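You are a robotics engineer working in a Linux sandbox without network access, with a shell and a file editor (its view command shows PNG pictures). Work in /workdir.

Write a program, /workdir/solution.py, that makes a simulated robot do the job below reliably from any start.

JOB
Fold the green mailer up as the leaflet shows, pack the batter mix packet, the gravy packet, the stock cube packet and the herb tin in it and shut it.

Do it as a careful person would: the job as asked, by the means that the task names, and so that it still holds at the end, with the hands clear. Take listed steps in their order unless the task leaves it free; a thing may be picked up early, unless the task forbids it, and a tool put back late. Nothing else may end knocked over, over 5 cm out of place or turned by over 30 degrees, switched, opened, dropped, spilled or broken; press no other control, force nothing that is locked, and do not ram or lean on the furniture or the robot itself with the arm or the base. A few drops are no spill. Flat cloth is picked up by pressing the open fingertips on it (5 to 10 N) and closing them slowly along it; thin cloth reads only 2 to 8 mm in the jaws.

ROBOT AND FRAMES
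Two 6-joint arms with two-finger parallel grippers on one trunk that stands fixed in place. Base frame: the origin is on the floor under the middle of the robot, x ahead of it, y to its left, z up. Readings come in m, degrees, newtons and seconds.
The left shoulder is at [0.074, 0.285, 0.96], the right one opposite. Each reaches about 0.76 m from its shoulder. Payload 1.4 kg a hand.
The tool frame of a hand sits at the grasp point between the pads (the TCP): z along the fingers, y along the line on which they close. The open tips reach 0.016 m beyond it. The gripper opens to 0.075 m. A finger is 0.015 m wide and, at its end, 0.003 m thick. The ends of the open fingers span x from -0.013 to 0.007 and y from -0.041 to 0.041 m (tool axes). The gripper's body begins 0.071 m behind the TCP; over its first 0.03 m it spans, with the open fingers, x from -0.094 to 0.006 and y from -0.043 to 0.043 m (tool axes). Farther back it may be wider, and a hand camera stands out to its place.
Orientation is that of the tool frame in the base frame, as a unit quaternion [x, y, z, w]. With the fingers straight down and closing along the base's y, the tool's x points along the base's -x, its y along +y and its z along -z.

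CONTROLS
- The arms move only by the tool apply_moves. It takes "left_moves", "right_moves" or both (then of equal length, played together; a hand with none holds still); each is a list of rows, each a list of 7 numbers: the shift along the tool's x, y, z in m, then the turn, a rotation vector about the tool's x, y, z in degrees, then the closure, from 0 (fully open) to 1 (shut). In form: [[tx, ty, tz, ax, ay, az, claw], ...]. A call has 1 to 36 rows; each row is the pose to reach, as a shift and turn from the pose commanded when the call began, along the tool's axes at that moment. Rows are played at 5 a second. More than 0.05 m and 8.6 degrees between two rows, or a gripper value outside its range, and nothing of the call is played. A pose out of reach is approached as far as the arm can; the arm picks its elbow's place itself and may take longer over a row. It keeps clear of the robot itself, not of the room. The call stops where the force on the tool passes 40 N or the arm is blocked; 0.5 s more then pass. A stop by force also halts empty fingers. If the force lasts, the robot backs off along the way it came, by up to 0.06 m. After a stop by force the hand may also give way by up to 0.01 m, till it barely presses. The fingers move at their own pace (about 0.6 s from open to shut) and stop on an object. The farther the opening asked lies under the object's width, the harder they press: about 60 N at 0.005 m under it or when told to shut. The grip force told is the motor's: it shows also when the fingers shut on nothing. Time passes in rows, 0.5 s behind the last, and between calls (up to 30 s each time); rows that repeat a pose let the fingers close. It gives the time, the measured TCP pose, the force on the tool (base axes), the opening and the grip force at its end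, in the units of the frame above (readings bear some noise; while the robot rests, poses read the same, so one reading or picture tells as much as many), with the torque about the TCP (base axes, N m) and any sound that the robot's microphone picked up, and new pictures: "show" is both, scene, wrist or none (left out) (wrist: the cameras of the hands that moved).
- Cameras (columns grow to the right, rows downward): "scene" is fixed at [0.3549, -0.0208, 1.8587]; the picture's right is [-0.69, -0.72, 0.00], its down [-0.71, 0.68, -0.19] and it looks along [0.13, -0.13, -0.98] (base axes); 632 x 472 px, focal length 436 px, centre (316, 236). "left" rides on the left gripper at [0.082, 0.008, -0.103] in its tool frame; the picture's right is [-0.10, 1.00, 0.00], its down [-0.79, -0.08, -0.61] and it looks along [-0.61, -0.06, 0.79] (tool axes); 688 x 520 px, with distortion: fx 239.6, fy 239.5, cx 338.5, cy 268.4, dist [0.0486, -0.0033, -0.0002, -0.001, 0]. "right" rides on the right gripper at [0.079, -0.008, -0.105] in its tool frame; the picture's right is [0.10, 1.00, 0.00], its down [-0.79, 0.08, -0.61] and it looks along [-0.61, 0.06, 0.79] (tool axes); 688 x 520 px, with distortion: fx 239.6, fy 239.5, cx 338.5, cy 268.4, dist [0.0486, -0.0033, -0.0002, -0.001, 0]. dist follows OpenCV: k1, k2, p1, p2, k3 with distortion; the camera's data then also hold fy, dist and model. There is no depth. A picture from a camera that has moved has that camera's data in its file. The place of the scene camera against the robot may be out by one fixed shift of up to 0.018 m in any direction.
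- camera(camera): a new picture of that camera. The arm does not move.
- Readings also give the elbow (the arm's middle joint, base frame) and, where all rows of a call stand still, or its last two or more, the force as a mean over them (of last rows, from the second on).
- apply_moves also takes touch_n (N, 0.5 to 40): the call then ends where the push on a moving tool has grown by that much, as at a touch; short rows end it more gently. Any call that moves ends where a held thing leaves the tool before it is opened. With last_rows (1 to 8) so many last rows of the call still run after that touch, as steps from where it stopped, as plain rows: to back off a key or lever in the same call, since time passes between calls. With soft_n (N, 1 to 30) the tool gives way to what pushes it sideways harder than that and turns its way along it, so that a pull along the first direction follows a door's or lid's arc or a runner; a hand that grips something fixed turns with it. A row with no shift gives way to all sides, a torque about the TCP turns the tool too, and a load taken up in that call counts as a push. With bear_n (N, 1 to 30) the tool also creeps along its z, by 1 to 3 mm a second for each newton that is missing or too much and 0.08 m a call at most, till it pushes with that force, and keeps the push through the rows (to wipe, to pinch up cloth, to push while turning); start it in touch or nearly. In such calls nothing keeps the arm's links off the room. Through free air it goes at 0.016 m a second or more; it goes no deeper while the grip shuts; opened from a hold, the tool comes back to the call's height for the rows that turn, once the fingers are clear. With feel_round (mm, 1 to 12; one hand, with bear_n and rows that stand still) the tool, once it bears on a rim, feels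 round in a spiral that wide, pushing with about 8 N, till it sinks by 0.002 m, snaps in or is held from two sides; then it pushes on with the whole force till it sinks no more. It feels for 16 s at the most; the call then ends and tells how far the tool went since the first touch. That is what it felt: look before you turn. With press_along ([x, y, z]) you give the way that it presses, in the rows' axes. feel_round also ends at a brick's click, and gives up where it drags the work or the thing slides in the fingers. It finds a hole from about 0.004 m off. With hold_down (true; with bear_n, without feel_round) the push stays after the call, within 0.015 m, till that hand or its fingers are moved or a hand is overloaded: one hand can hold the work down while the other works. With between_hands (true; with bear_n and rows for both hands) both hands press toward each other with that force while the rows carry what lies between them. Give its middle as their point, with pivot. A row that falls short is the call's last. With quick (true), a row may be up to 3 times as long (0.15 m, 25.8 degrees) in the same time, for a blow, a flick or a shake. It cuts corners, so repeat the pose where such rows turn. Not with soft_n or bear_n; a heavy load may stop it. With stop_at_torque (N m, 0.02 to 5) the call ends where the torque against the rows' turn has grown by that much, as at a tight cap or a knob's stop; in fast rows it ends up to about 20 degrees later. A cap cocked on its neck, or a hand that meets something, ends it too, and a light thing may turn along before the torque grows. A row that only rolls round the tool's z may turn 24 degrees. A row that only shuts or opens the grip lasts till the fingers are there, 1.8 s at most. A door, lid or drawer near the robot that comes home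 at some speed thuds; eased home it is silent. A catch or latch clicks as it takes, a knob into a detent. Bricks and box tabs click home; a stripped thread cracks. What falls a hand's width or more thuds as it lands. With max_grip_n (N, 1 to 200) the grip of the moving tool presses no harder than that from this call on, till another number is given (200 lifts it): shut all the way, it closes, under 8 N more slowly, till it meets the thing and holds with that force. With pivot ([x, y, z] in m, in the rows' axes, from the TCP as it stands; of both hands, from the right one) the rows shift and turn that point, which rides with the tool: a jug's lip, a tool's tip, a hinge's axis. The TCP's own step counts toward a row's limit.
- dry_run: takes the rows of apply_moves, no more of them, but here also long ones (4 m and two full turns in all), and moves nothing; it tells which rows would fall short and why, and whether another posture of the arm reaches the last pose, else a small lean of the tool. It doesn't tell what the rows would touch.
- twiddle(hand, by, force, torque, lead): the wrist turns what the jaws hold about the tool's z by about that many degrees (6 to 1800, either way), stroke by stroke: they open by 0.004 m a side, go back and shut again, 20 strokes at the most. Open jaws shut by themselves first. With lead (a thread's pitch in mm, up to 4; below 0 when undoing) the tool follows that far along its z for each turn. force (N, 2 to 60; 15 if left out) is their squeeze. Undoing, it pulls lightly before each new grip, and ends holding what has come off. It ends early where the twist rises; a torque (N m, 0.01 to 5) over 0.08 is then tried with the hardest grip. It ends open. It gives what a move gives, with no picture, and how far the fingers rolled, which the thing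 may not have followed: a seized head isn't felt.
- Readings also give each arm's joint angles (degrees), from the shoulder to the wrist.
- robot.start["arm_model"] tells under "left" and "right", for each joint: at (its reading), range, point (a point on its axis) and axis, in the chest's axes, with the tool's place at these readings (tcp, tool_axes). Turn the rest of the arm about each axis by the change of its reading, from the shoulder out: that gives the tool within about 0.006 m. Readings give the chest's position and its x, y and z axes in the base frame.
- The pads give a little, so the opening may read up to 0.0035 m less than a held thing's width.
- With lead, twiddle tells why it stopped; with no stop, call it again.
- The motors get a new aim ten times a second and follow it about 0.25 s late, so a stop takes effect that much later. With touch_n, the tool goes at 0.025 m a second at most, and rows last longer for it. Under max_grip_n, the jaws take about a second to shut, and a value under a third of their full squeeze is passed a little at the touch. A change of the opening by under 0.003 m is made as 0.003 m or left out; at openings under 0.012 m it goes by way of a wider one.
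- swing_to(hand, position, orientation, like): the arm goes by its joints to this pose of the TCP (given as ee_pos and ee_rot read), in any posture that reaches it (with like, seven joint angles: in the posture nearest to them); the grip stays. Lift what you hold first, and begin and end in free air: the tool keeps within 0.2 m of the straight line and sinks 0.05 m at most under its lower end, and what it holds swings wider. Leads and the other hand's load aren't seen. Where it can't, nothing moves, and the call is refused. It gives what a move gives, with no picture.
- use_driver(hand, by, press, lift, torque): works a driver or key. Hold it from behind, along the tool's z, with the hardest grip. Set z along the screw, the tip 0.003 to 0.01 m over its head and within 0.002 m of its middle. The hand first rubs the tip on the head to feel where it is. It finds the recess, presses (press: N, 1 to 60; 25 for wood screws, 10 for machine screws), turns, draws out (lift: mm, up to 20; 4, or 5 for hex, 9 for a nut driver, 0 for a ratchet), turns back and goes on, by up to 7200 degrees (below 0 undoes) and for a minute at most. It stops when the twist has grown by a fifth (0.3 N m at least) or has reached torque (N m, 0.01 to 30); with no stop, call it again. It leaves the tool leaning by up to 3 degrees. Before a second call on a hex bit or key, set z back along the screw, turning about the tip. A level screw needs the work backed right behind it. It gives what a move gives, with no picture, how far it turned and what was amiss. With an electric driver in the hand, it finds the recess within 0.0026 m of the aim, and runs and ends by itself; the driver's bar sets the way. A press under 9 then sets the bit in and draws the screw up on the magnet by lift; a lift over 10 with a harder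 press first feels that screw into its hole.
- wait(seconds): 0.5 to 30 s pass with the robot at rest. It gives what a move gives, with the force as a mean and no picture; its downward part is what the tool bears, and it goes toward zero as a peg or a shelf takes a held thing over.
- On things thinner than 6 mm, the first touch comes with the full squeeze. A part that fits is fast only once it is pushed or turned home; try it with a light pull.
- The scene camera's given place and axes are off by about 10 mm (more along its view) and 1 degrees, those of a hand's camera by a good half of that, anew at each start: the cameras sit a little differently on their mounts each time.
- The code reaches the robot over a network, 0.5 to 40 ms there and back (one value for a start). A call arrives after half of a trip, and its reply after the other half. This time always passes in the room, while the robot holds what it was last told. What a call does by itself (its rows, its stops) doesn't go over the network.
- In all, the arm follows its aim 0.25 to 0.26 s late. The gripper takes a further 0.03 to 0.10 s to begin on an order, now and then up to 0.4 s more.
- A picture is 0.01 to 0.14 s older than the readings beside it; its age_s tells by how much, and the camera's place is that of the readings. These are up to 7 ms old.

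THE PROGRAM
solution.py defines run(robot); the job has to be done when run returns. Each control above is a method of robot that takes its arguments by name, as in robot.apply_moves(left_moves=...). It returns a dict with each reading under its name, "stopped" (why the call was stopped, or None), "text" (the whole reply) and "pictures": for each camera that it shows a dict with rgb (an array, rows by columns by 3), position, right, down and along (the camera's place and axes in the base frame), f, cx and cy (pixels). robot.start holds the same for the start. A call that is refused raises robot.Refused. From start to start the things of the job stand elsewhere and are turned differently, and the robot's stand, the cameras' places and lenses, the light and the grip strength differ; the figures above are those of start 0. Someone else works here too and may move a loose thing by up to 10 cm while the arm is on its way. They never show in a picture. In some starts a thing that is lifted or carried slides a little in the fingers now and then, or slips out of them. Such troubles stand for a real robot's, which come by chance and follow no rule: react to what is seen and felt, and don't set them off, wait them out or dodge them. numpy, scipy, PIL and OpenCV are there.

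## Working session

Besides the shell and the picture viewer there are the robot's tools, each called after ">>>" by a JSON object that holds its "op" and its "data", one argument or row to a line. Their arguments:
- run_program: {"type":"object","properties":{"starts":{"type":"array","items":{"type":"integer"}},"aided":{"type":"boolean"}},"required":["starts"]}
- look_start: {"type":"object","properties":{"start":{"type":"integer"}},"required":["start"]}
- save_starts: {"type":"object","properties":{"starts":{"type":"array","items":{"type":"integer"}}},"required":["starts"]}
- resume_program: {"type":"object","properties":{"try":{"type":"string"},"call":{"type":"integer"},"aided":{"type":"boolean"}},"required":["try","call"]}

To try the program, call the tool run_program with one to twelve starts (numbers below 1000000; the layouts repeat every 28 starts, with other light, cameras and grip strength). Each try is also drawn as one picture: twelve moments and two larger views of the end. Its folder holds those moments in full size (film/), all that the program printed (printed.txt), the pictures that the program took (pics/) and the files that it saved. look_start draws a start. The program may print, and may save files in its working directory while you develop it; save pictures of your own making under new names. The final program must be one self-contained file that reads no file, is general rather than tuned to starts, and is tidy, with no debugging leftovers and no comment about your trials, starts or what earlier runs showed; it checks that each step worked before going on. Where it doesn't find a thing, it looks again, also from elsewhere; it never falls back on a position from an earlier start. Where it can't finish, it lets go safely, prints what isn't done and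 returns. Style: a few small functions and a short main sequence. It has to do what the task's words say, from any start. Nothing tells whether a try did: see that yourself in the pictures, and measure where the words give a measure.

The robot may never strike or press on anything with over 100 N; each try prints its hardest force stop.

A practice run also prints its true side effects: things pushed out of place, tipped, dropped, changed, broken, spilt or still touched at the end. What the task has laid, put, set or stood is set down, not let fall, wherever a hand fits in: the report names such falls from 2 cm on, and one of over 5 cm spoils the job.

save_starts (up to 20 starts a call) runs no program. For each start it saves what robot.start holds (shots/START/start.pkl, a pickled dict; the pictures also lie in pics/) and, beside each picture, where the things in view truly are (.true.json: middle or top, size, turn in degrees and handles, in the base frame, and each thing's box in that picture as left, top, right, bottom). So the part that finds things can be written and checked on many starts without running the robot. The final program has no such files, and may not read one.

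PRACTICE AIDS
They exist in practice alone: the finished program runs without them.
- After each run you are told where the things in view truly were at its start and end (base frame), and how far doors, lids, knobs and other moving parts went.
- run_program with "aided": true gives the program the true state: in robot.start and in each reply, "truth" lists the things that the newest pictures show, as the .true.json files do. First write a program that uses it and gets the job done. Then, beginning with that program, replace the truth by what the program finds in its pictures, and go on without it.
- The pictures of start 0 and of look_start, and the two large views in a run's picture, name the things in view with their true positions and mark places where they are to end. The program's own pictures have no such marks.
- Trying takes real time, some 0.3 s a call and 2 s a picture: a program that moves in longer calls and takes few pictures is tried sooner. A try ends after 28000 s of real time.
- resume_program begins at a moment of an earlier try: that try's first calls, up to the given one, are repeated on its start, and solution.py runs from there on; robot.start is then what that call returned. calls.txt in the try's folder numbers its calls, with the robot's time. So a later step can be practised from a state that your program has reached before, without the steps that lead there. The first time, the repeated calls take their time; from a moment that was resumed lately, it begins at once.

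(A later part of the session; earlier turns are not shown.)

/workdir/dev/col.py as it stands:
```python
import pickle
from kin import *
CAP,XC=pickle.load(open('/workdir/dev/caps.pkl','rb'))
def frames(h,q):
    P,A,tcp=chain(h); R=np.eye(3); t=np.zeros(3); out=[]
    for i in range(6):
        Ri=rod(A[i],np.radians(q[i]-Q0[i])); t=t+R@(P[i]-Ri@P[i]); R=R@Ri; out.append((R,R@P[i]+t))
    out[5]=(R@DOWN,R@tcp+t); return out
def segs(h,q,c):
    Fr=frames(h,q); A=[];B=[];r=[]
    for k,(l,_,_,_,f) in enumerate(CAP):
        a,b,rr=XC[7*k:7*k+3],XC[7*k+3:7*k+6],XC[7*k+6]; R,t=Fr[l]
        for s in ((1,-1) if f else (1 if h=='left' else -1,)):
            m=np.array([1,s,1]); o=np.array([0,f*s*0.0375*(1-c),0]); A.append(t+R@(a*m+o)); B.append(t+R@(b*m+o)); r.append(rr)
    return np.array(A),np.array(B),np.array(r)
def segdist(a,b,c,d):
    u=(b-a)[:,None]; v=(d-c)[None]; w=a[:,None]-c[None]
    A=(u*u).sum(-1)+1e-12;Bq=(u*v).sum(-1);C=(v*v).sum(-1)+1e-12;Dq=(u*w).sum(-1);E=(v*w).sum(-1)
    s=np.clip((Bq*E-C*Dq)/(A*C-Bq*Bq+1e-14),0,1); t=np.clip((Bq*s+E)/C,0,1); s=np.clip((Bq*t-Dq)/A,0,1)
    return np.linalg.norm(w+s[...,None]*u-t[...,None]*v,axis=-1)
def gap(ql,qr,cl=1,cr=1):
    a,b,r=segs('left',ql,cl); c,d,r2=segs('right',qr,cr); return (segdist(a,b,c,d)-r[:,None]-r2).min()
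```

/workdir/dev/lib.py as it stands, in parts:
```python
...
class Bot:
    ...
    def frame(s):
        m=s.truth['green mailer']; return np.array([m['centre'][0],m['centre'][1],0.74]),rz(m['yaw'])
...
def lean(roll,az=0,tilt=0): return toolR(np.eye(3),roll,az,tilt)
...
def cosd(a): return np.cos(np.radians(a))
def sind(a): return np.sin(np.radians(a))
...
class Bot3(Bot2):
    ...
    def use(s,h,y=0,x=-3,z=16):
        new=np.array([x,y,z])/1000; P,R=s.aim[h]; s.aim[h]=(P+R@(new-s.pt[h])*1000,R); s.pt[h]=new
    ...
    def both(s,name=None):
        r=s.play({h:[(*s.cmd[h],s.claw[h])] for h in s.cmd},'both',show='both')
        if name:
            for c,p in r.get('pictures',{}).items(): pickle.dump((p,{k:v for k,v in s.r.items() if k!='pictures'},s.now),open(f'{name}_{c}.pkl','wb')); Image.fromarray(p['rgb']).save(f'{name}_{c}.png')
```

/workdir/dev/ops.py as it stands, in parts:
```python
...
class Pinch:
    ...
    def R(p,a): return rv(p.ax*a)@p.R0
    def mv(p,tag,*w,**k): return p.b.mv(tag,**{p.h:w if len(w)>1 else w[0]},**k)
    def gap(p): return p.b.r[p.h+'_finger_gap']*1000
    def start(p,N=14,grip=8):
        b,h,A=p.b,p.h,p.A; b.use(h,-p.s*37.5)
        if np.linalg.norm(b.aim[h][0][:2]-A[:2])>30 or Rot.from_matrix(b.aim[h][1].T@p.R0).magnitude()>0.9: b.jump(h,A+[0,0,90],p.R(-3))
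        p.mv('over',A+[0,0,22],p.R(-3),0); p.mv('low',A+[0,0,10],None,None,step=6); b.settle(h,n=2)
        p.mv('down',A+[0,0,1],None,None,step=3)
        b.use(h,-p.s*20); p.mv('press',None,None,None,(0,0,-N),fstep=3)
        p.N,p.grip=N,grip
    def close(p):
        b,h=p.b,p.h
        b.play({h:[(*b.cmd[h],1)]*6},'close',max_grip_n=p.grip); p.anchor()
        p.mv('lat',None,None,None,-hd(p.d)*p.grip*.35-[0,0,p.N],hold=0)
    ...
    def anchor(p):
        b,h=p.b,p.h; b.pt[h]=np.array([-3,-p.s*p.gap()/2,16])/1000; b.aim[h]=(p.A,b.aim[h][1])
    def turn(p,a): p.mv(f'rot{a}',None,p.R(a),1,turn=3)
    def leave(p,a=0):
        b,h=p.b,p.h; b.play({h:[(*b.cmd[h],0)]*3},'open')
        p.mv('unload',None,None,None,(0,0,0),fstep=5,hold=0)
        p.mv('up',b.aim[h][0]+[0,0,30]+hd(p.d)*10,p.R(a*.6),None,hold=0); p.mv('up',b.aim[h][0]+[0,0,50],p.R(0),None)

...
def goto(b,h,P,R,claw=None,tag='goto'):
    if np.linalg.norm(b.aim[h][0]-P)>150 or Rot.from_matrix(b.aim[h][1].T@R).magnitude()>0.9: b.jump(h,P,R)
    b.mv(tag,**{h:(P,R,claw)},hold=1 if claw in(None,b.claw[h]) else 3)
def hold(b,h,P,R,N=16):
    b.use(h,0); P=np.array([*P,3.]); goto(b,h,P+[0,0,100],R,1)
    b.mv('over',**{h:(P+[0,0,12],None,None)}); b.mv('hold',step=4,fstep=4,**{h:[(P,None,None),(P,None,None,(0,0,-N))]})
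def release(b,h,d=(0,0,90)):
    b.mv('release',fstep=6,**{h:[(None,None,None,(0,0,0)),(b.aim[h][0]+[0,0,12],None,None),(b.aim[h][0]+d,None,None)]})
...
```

```bash
cd /workdir; cat >> dev/ops.py <<'E'
def raise_wall(b,h,A,d,roll,rot,N=14,grip=8,xl=0,tries=3):
    for k in range(tries):
        p=Pinch(b,h,A,d,roll,xl); p.start(N,grip); p.close(); a=0
        while a<rot and p.gap()>22:
            a=min(rot,a+11); p.anchor(); p.turn(a)
        up=p.gap()<=22; p.leave(a); b.o=b.frame()[0]
        if up: return True
def back_wall(b,top=160):
    h='left'; R=lean(130,40,64); b.use(h,37.5*np.sign((R.T@[0,0,-1])[1]))
    goto(b,h,(-165,170,100),R,0)
    hold(b,'right',(70,-25),lean(200,150,33),N=17)
    b.mv(left=((-165,170,20),None,None)); b.mv('down',step=5,track=2,left=((-160,175,4),None,None))
    b.mv('under',step=6,track=3,left=((-108,212,4),None,None))
    def arc(a):
        az=np.interp(a,[10,50],[40,15]); return ((-105,66.5+145*cosd(a),3+145*sind(a)),lean(90+az,az,64),None)
    b.mv('arc',step=10,track=3,left=[arc(a) for a in np.arange(4,73,4)])
    b.mv('back',step=15,left=[arc(a) for a in(55,40,25,18)])
    b.mv('out',left=(b.aim[h][0]+[-80,-20,20],None,None)); b.use(h,0)
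    def arc(a,X=-78):
        az=np.interp(a,[20,60,120],[25,10,0]); return ((X,66.5+120*cosd(a),3+120*sind(a)),lean(90+az,az,np.interp(a,[90,150],[58,45])),1)
    b.mv('pre',left=arc(14,-185),hold=3); b.mv('in',step=12,track=3,left=arc(14))
    for a0,a1 in((20,65),(70,118)): b.mv(f'arc{a1}',step=12,track=3,left=[arc(a) for a in np.linspace(a0,a1,10)])
    b.mv('back',step=20,left=[arc(a) for a in range(110,45,-10)])
    release(b,'right',(20,0,70)); hold(b,'right',(158,-25),lean(100,170,30),N=18)
    for a0,a1 in((55,90),(95,125),(130,top)): b.mv(f'arc{a1}',step=12,track=3,left=[arc(a) for a in np.linspace(a0,a1,8)])
    b.mv('back',step=20,left=[arc(a) for a in range(top-10,65,-10)])
    b.mv('out',left=(b.aim[h][0]+[-110,0,20],lean(115,25,50),None))
    release(b,'right'); b.o=b.frame()[0]
def front_wall(b,top=168):
    h='left'; b.use(h,0)
    def arc(a,r=52): return ((-30,-66.5-r*cosd(a),3+r*sind(a)),lean(0,90,np.interp(a,[60,130],[0,15])),1)
    b.mv(left=((-190,-60,150),lean(60),1)); b.mv(left=((-30,-128,100),lean(0),1))
    hold(b,'right',(70,25),lean(185,155,32))
    b.mv('down',left=((-30,-128,22),None,None)); 
    for a0,a1 in((25,70),(80,120),(130,top)): b.mv(f'arc{a1}',step=7,track=3,left=[arc(a) for a in np.linspace(a0,a1,6)])
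    b.mv('back',step=15,left=[arc(a,r) for a,r in((150,52),(130,52),(110,54),(90,58),(70,62))]); b.mv('up',left=(b.aim[h][0]+[0,0,50],None,None))
E
cat > solution.py <<'E'
import sys; sys.path.insert(0,'/workdir/dev')
from ops import *
@guard
def run(robot):
    b=Bot3(robot,'/workdir/runs/036_start21/st/91.pkl'); h='left'
    b.both()
    raise_wall(b,h,(-40,-61),-90,0,44,N=16,grip=11,xl=12)
    b.use(h,0); b.mv(left=((-60,-20,160),None,0))
    back_wall(b); b.both('s1')
    front_wall(b); b.both('s2')
E
python3 dev/mock.py 21 /workdir/runs/036_start21/st/r91.pkl; grep '!\|EXC' /tmp/mock/log.txt
```

```text
mock done 97 calls 123 s
   GAP! 2
   GAP! 11
   PLATFORM! left [ -30. -128.   80.] 0.007
   PLATFORM! left [ -30. -128.   61.] 0.0
   PLATFORM cmd! left [ -30. -128.   61.]
   PLATFORM! left [ -30. -128.   42.] -0.001
   PLATFORM cmd! left [ -30. -128.   42.]
   PLATFORM! left [ -30. -128.   22.] -0.001
   PLATFORM cmd! left [ -30. -128.   22.]
   PLATFORM! left [ -30. -128.   22.] -0.001
   PLATFORM cmd! left [ -30. -128.   22.]
   PLATFORM! left [ -30. -123.   23.] 0.004
   PLATFORM! left [ -30. -118.   24.] 0.009
   GAP! 10
   GAP! 6
   GAP! 6
   GAP! 10
   GAP! 1
   GAP! -1
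   GAP! -1
```

```bash
cd /workdir; ls; ls dev runs | head -100; cat solution.py; cat dev/lib.py
```

```text
dev
pics
runs
shots
solution.py
start0
view
dev:
__pycache__
best.pkl
boxm.py
cam.py
capfit.py
caps.pkl
col.py
dry.pkl
errfit.py
fit0.py
jl.py
kin.py
layouts.pkl
lib.py
mock.py
mont.py
ops.py
plan.py
poses.pkl
refine.py
sh2.sh
show.sh

runs:
003_start10
004_start10
005_start10
006_start10
007_start21
008_start21
009_start21
010_start21
011_start21
012_start21
013_start21
014_start21
015_start21
016_start21
017_start21
018_start21
019_start21
020_start21
021_start21
022_start21
023_start21
024_start21
025_start21
026_start21
027_start21
028_start21
029_start21
030_start21
031_start21
032_start21
033_start21
034_start21
035_start21
036_start21
037_start21
038_start21
039_start21
import sys; sys.path.insert(0,'/workdir/dev')
from ops import *
@guard
def run(robot):
    b=Bot3(robot,'/workdir/runs/036_start21/st/91.pkl'); h='left'
    b.both()
    raise_wall(b,h,(-40,-61),-90,0,44,N=16,grip=11,xl=12)
    b.use(h,0); b.mv(left=((-60,-20,160),None,0))
    back_wall(b); b.both('s1')
    front_wall(b); b.both('s2')
import numpy as np, pickle, os
from PIL import Image
from kin import *
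from col import gap
SHORT={'front wall':'F','back wall':'B','lid':'Lid','tuck flap':'Tuck','left lid wing':'LW','right lid wing':'RW',
 'left front ear':'LFe','right front ear':'RFe','left back ear':'LBe','right back ear':'RBe','left outer wall':'LO','right outer wall':'RO',
 'left wall top':'LT','right wall top':'RT','left inner wall':'LI','right inner wall':'RI'}
LOG=open('log.txt','a')
def log(*a): print(*a,file=LOG,flush=True)
class Bot:
    def __init__(s,robot,state=None):
        s.robot=robot; s.r=robot.start; s.n=0
        s.cmd={h:s.pose(h) for h in('left','right')}
        s.claw={h:1-min(1,s.r[h+'_finger_gap']/0.075) for h in('left','right')}
        s.truth={}; s.upd(robot.start)
        if state: s.cmd,s.claw=pickle.load(open(state,'rb'))
    def upd(s,r):
        if 'clock' in r: s.r=r
        s.now={t['name'].replace('green mailer ',''):t for t in r.get('truth',[])}
        s.truth.update(s.now)
    def resync(s):
        for h in s.cmd: s.cmd[h]=s.pose(h)
    def count(s):
        s.n+=1; os.makedirs('st',exist_ok=True); pickle.dump((s.cmd,s.claw),open(f'st/{s.n}.pkl','wb'))
    def pose(s,h): return np.array(s.r[h+'_ee_pos']),Rot.from_quat(s.r[h+'_ee_rot']).as_matrix()
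    def angles(s): return ' '.join(f"{v}={s.now[k]['now']:g}" for k,v in SHORT.items() if k in s.now and abs(s.now[k]['now'])>0.15)
    def frame(s):
        m=s.truth['green mailer']; return np.array([m['centre'][0],m['centre'][1],0.74]),rz(m['yaw'])
    def report(s,tag,hands):
        o,M=s.frame() if 'green mailer' in s.truth else (np.zeros(3),np.eye(3))
        t=f"#{s.n} {tag} t={s.r['clock']:.0f}"
        for h in hands:
            p,R=s.pose(h); e=M.T@(p-s.cmd[h][0])*1000
            t+=f" | {h[0]} m{np.round(M.T@(p-o)*1000).astype(int).tolist()} e{np.round(e).astype(int).tolist()} F{np.round(M.T@s.r[h+'_contact_force']).astype(int).tolist()} g{s.r[h+'_finger_gap']*1000:.0f}"
        m=s.truth.get('green mailer')
        if m: t+=f" | M{m['centre']} {m['yaw']:.0f} {m['tilt']}"
        log(t,'|',s.angles(),('STOP '+str(s.r['stopped'])) if s.r['stopped'] else '',[f'{k}:{v}' for k,v in s.r.items() if 'sound' in k or 'heard' in k] or '')
    def fill(s,paths):
        out={h:[] for h in paths}; cur={h:s.cmd[h] for h in paths}
        for rows in zip(*paths.values()):
            d={h:Rot.from_matrix(cur[h][1].T@r[1]).as_rotvec(degrees=True) for h,r in zip(paths,rows)}
            n=int(1+max(max(np.linalg.norm(r[0]-cur[h][0])/.045,np.linalg.norm(d[h])/8) for h,r in zip(paths,rows)))
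            for h,r in zip(paths,rows):
                out[h]+=[(cur[h][0]+k/n*(r[0]-cur[h][0]),cur[h][1]@rv(d[h]*k/n),r[2]) for k in range(1,n+1)]; cur[h]=r[:2]
        return out
    def play(s,paths,tag='',**kw):
        "paths: hand -> list of (p,R,claw), all equally long"
        paths=s.fill(paths); n=len(next(iter(paths.values()))); show=kw.pop('show',None)
        for a in range(0,n,36):
            args={}
            for h,P in paths.items():
                p0,R0=s.cmd[h]
                args[h+'_moves']=[[*map(float,R0.T@(p-p0)),*map(float,Rot.from_matrix(R0.T@R).as_rotvec(degrees=True)),float(c)] for p,R,c in P[a:a+36]]
            if show and a+36>=n: args['show']=show
            r=s.robot.apply_moves(**args,**kw); s.upd(r)
            for h,P in paths.items():
                p,R,c=P[a:a+36][-1]; s.cmd[h]=(p,R); s.claw[h]=c
            short=[f'{k[:5]}: {v}' for k,v in r.items() if 'out of reach' in k]
            if short: log('   SHORT!',short)
            if r['stopped'] or short: s.resync()
            g=gap(q6(r,'left'),q6(r,'right'),s.claw['left'],s.claw['right'])
            if g<0.012: log('   GAP!',round(g*1000))
            s.count(); s.report(tag,paths)
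            if r['stopped']: break
        return r
    def go(s,tag='',step=0.03,turn=7,hold=0,left=None,right=None,**kw):
        "left/right: list of waypoints (p,R,claw), None keeps; lists equally long"
        W={h:w if isinstance(w,list) else [w] for h,w in(('left',left),('right',right)) if w is not None}
        cur={h:(*s.cmd[h],s.claw[h]) for h in W}; paths={h:[] for h in W}
        for i in range(max(len(w) for w in W.values())):
            tg={h:tuple(c if v is None else v for v,c in zip(w[min(i,len(w)-1)],cur[h])) for h,w in W.items()}
            d={h:Rot.from_matrix(cur[h][1].T@tg[h][1]).as_rotvec(degrees=True) for h in W}
            n=int(np.ceil(max([1]+[max(np.linalg.norm(np.array(tg[h][0])-cur[h][0])/step,np.linalg.norm(d[h])/turn) for h in W])-1e-6))
            for h in W:
                for k in range(1,n+1):
                    f=k/n; paths[h].append((cur[h][0]+f*(np.array(tg[h][0])-cur[h][0]),cur[h][1]@rv(f*d[h]),cur[h][2]+f*(tg[h][2]-cur[h][2])))
                cur[h]=paths[h][-1]
        for h in W: paths[h]+=[paths[h][-1]]*hold
        return s.play(paths,tag,**kw)
    def swing(s,h,p,R,tag='swing',**kw):
        r=s.robot.swing_to(hand=h,position=list(map(float,p)),orientation=list(map(float,Rot.from_matrix(R).as_quat())),**kw); s.upd(r)
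        s.cmd[h]=(np.array(p,float),R); s.count(); s.report(tag,[h]); return r
    def wait(s,t,tag='wait'):
        r=s.robot.wait(seconds=t); s.upd(r); s.count(); s.report(tag,['left','right']); return r
    def pic(s,c,name=None):
        r=s.robot.camera(camera=c); s.upd(r); s.count(); p=r['pictures'][c]
        log(f'#{s.n} pic {c} {name or ""} |',s.angles())
        if name: pickle.dump((p,s.r,s.now),open(name+'.pkl','wb')); Image.fromarray(p['rgb']).save(name+'.png')
        return p
def toolR(M,roll,az,tilt):
    "roll: heading of the hypotenuse side (deg, mailer frame, 90=+Y); lean: tip points toward az by tilt"
    return M@rv(np.cross([0,0,-1],[np.cos(np.radians(az)),np.sin(np.radians(az)),0])*tilt)@rz(roll)@DOWN
def tip(P,R,y=0): return P-R@np.array([-0.003,y,0.016])
def clear(h,q):
    p,R,ps,ax=fk(h,q,True)
    S=[(ps[3],.045),(ps[4],.04),(ps[5],.04),(p+R@[-.044,0,-.12],.04),(p+R@[-.044,0,-.085],.06),(p+R@[.082,0,-.105],.02)]
    return min(np.linalg.norm(np.maximum(0,np.maximum(np.array([-.07,-.43,.84])-c,c-np.array([.17,.43,.89]))))-r for c,r in S)
def fric(h,q): return np.array([.35,.5+.09*abs(grav(h,q)[1]),.6,.7,.65,.6])
CAL21={'left':(np.array([0.72,-5.33,3.98,-4.49,0.81,-0.48]),np.array([0,.25,.05,.07,.94,.24])),
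       'right':(np.array([-0.48,2.11,-2.56,2.8,0.49,-1.44]),np.array([0,-.04,.02,.66,-.18,.02]))}
TIP=np.array([-0.003,0,0.016])
def lean(roll,az=0,tilt=0): return toolR(np.eye(3),roll,az,tilt)
class Bot2(Bot):
    "works in the mailer frame, in mm, with the fingertip's true place"
    def __init__(s,robot,state=None,cal=CAL21):
        Bot.__init__(s,robot); s.cal=cal; s.o,s.M=s.frame()
        s.q={h:q6(s.r,h) for h in cal}; s.dir={h:np.zeros(6) for h in cal}; s.aim={h:s.tipm(h) for h in cal}; s.ff=1
        if state:
            s.cmd,s.claw,s.q,s.dir,s.aim,s.o,s.M=pickle.load(open(state,'rb')); s.n=int(os.path.basename(state)[:-4])
    def count(s):
        s.n+=1; os.makedirs('st',exist_ok=True); pickle.dump((s.cmd,s.claw,s.q,s.dir,s.aim,s.o,s.M),open(f'st/{s.n}.pkl','wb'))
        pickle.dump({k:v for k,v in s.r.items() if k!='pictures'},open(f'st/r{s.n}.pkl','wb'))
    def resync(s):
        for h in s.cmd: s.cmd[h]=s.pose(h); s.q[h]=q6(s.r,h); s.dir[h]=np.zeros(6); s.aim[h]=s.tipm(h)
    def dq(s,h,q): return s.cal[h][0]+s.cal[h][1]*grav(h,q)
    def tipm(s,h):
        q=ik(h,*s.pose(h),q6(s.r,h))[0]; p,R=fk(h,q+s.dq(h,q)); return s.M.T@(p+R@TIP-s.o)*1000,s.M.T@R
    def solve(s,h,P,R,q):
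        R=s.M@R; qt,e=ik(h,s.o+s.M@np.array(P)/1000-R@TIP,R,None if q is None else q+s.dq(h,q))
        q=qt-s.cal[h][0]; q=qt-s.dq(h,q)
        if e>1e-3 or np.any(q<LO+1) or np.any(q>HI-1): log('   IK!',h,np.round(P),round(e,4),q.round())
        c=clear(h,qt)
        if c<0.01: log('   PLATFORM!',h,np.round(P),round(c,3))
        return q
    def report(s,tag,hands):
        t=f"#{s.n} {tag}"
        for h in hands:
            P,R=s.tipm(h); e=P-s.aim[h][0]; er=Rot.from_matrix(R@s.aim[h][1].T).as_rotvec(degrees=True)
            f=lambda v:' '.join(str(int(round(x))) for x in v)
            t+=f" | {h[0]}({f(P)}) e({f(e)}) r({f(er)}) F({f(s.M.T@s.r[h+'_contact_force'])}) g{s.r[h+'_finger_gap']*1000:.0f}"
        m=s.now.get('green mailer')
        if m:
            d=s.M.T@(np.array(m['centre'])-s.o)*1000; y=m['yaw']-np.degrees(np.arctan2(s.M[1,0],s.M[0,0]))
            t+=f" | M({d[0]:.0f} {d[1]:.0f} {d[2]:.0f} y{y:.0f} t{m['tilt']})"
        log(t,s.angles(),('STOP '+str(s.r['stopped'])) if s.r['stopped'] else '',[f'{k}:{v}' for k,v in s.r.items() if 'sound' in k or 'heard' in k] or '')
    def mv(s,tag='',step=25,turn=5,hold=1,left=None,right=None,**kw):
        W={h:w if isinstance(w,list) else [w] for h,w in(('left',left),('right',right)) if w is not None}
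        cur={h:(*s.aim[h],s.claw[h]) for h in W}; paths={h:[] for h in W}
        for i in range(max(len(w) for w in W.values())):
            tg={h:tuple(c if v is None else v for v,c in zip(w[min(i,len(w)-1)],cur[h])) for h,w in W.items()}
            d={h:Rot.from_matrix(cur[h][1].T@tg[h][1]).as_rotvec(degrees=True) for h in W}
            n=int(np.ceil(max([1]+[max(np.linalg.norm(np.array(tg[h][0])-cur[h][0])/step,np.linalg.norm(d[h])/turn) for h in W])-1e-6))
            for h in W:
                for k in range(1,n+1):
                    f=k/n; paths[h].append((cur[h][0]+f*(np.array(tg[h][0])-cur[h][0]),cur[h][1]@rv(f*d[h]),cur[h][2]+f*(tg[h][2]-cur[h][2])))
                cur[h]=paths[h][-1]
        rows={}
        for h in W:
            rows[h]=[]
            for P,R,c in paths[h]+[paths[h][-1]]*hold:
                q=s.solve(h,P,R,s.q[h]); s.dir[h]=np.clip(s.dir[h]+np.clip((q-s.q[h])/0.3,-1,1),-1,1); s.q[h]=q
                g=np.abs(grav(h,q)); fr=fric(h,q)
                rows[h].append((*fk(h,np.clip(q+s.ff*fr*s.dir[h],LO,HI)),c))
            s.aim[h]=cur[h][:2]
        return s.play(rows,tag,**kw)
    def settle(s,*hands,n=3,tol=1.0):
        for it in range(n):
            rows={}
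            for h in hands:
                if np.linalg.norm(s.tipm(h)[0]-s.aim[h][0])<tol: continue
                q=ik(h,*s.pose(h),q6(s.r,h))[0]; qc=ik(h,*s.cmd[h],q)[0]; e=s.q[h]-q; fr=fric(h,q)
                new=np.where(np.sign(e)*(qc-q)>0.6*fr,qc+e,s.q[h]+0.9*fr*np.sign(e)); new=np.where(abs(e)<0.12,qc,new)
                s.dir[h]=np.where(abs(e)<0.12,s.dir[h],np.sign(e)); rows[h]=[(*fk(h,new),s.claw[h])]
            if not rows: break
            s.play(rows,'settle')
    def force(s,h): return s.M.T@np.array(s.r.get(h+'_mean force',s.r[h+'_contact_force']))
    def land(s,h,f=3,dz=1.5,zmin=-25):
        while s.force(h)[2]<f and s.aim[h][0][2]>zmin:
            s.mv('land',hold=2,**{h:(s.aim[h][0]-[0,0,dz],None,None)})
    def jump(s,h,P,R,tag='jump'):
        q=s.solve(h,P,R,None); s.q[h]=q; s.dir[h]=np.zeros(6); s.aim[h]=(np.array(P,float),R)
        return s.swing(h,*fk(h,q),tag,like=list(map(float,np.insert(q,2,0))))
def cosd(a): return np.cos(np.radians(a))
def sind(a): return np.sin(np.radians(a))
KP=np.array([80,80,80,10,10,10.])
class Bot3(Bot2):
    "adds a working point on the tool (pt) and a force fed forward there (F), both per hand"
    def __init__(s,robot,state=None,cal=CAL21):
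        s.pt={h:TIP.copy() for h in cal}; s.F={h:np.zeros(3) for h in cal}; s.I={h:np.zeros(6) for h in cal}; s.quiet=False
        Bot2.__init__(s,robot,None,cal)
        if state:
            s.__dict__.update(pickle.load(open(state,'rb')))
    def count(s):
        s.n+=1; os.makedirs('st',exist_ok=True)
        pickle.dump({k:getattr(s,k) for k in 'cmd claw q dir aim o M n pt F I'.split()},open(f'st/{s.n}.pkl','wb'))
        pickle.dump({k:v for k,v in s.r.items() if k!='pictures'},open(f'st/r{s.n}.pkl','wb'))
    def resync(s):
        Bot2.resync(s)
        for h in s.F: s.F[h]=np.zeros(3); s.I[h]=np.zeros(6)
    def use(s,h,y=0,x=-3,z=16):
        new=np.array([x,y,z])/1000; P,R=s.aim[h]; s.aim[h]=(P+R@(new-s.pt[h])*1000,R); s.pt[h]=new
    def tipm(s,h):
        q=ik(h,*s.pose(h),q6(s.r,h))[0]; p,R=fk(h,q+s.dq(h,q)); return s.M.T@(p+R@s.pt[h]-s.o)*1000,s.M.T@R
    def solve(s,h,P,R,q):
        R=s.M@R; qt,e=ik(h,s.o+s.M@np.array(P)/1000-R@s.pt[h],R,None if q is None else q+s.dq(h,q))
        q=qt-s.cal[h][0]; q=qt-s.dq(h,q)
        if e>1e-3 or np.any(q<LO+1) or np.any(q>HI-1): log('   IK!',h,np.round(P),round(e,4),q.round())
        c=clear(h,qt)
        if c<0.01: log('   PLATFORM!',h,np.round(P),round(c,3))
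        return q
    def dforce(s,h,q,F):
        p,R,ps,ax=fk(h,q,True); return np.degrees(np.cross(ax,p+R@s.pt[h]-ps)@(s.M@F)/KP)
    def mv(s,tag='',step=25,turn=5,hold=1,left=None,right=None,fstep=1.5,track=0,gain=.7,cap=4,keep=False,verbose=False,**kw):
        "waypoints (P,R,claw[,F])"
        W={h:w if isinstance(w,list) else [w] for h,w in(('left',left),('right',right)) if w is not None}
        cur={h:(*s.aim[h],s.claw[h],s.F[h]) for h in W}; paths={h:[] for h in W}
        for i in range(max(len(w) for w in W.values())):
            tg={h:tuple(c if v is None else np.array(v,float) for v,c in zip((*w[min(i,len(w)-1)],None),cur[h])) for h,w in W.items()}
            d={h:Rot.from_matrix(cur[h][1].T@tg[h][1]).as_rotvec(degrees=True) for h in W}
            n=int(np.ceil(max([1]+[max(np.linalg.norm(tg[h][0]-cur[h][0])/step,np.linalg.norm(d[h])/turn,np.linalg.norm(tg[h][3]-cur[h][3])/fstep) for h in W])-1e-6))
            for h in W:
                c,t=cur[h],tg[h]
                for k in range(1,n+1):
                    f=k/n; paths[h].append((c[0]+f*(t[0]-c[0]),c[1]@rv(f*d[h]),c[2]+f*(t[2]-c[2]),c[3]+f*(t[3]-c[3])))
                cur[h]=paths[h][-1]
        for h in W: paths[h]+=[paths[h][-1]]*hold
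        n=len(paths[h]); chunk=track or n
        for a in range(0,n,chunk):
            rows={}
            for h in W:
                rows[h]=[]
                if not track and not keep: s.I[h]=np.zeros(6)
                for P,R,c,F in paths[h][a:a+chunk]:
                    q=s.solve(h,P,R,s.q[h]); s.dir[h]=np.clip(s.dir[h]+np.clip((q-s.q[h])/0.3,-1,1),-1,1); s.q[h]=q
                    qc=np.clip(q+s.ff*fric(h,q)*s.dir[h]+s.dforce(h,q,F)+s.I[h],LO,HI)
                    if clear(h,qc)<0.005: log('   PLATFORM cmd!',h,np.round(P))
                    rows[h].append((*fk(h,qc),c))
                s.aim[h]=(P,R); s.F[h]=F
            s.quiet=a+chunk<n and not verbose
            r=s.play(rows,tag,**kw); s.quiet=False
            if r['stopped']: break
            if track:
                for h in W:
                    q=ik(h,*s.pose(h),q6(s.r,h))[0]; p,R,ps,ax=fk(h,q,True)
                    lim=np.degrees(cap*np.linalg.norm(np.cross(ax,p+R@s.pt[h]-ps),axis=1)/KP)+.7
                    s.I[h]=np.clip(s.I[h]+gain*(s.q[h]-q),-lim,lim)
        return r
    def report(s,tag,hands):
        if s.quiet and not s.r['stopped']: return
        t=f"#{s.n} {tag}"
        for h in hands:
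            P,R=s.tipm(h); e=P-s.aim[h][0]; er=Rot.from_matrix(R@s.aim[h][1].T).as_rotvec(degrees=True)
            f=lambda v:' '.join(str(int(round(x))) for x in v)
            t+=f" | {h[0]}({P[0]:.0f} {P[1]:.1f} {P[2]:.1f}) e({f(e)}) r({f(er)}) F({f(s.M.T@s.r[h+'_contact_force'])}) g{s.r[h+'_finger_gap']*1000:.0f}"
        m=s.now.get('green mailer')
        if m:
            d=s.M.T@(np.array(m['centre'])-s.o)*1000; y=m['yaw']-np.degrees(np.arctan2(s.M[1,0],s.M[0,0]))
            t+=f" | M({d[0]:.0f} {d[1]:.0f} {d[2]:.0f} y{y:.0f} t{m['tilt']})"
        log(t,s.angles(),('STOP '+str(s.r['stopped'])) if s.r['stopped'] else '',[f'{k}:{v}' for k,v in s.r.items() if 'sound' in k or 'heard' in k] or '')
    def both(s,name=None):
        r=s.play({h:[(*s.cmd[h],s.claw[h])] for h in s.cmd},'both',show='both')
        if name:
            for c,p in r.get('pictures',{}).items(): pickle.dump((p,{k:v for k,v in s.r.items() if k!='pictures'},s.now),open(f'{name}_{c}.pkl','wb')); Image.fromarray(p['rgb']).save(f'{name}_{c}.png')
```

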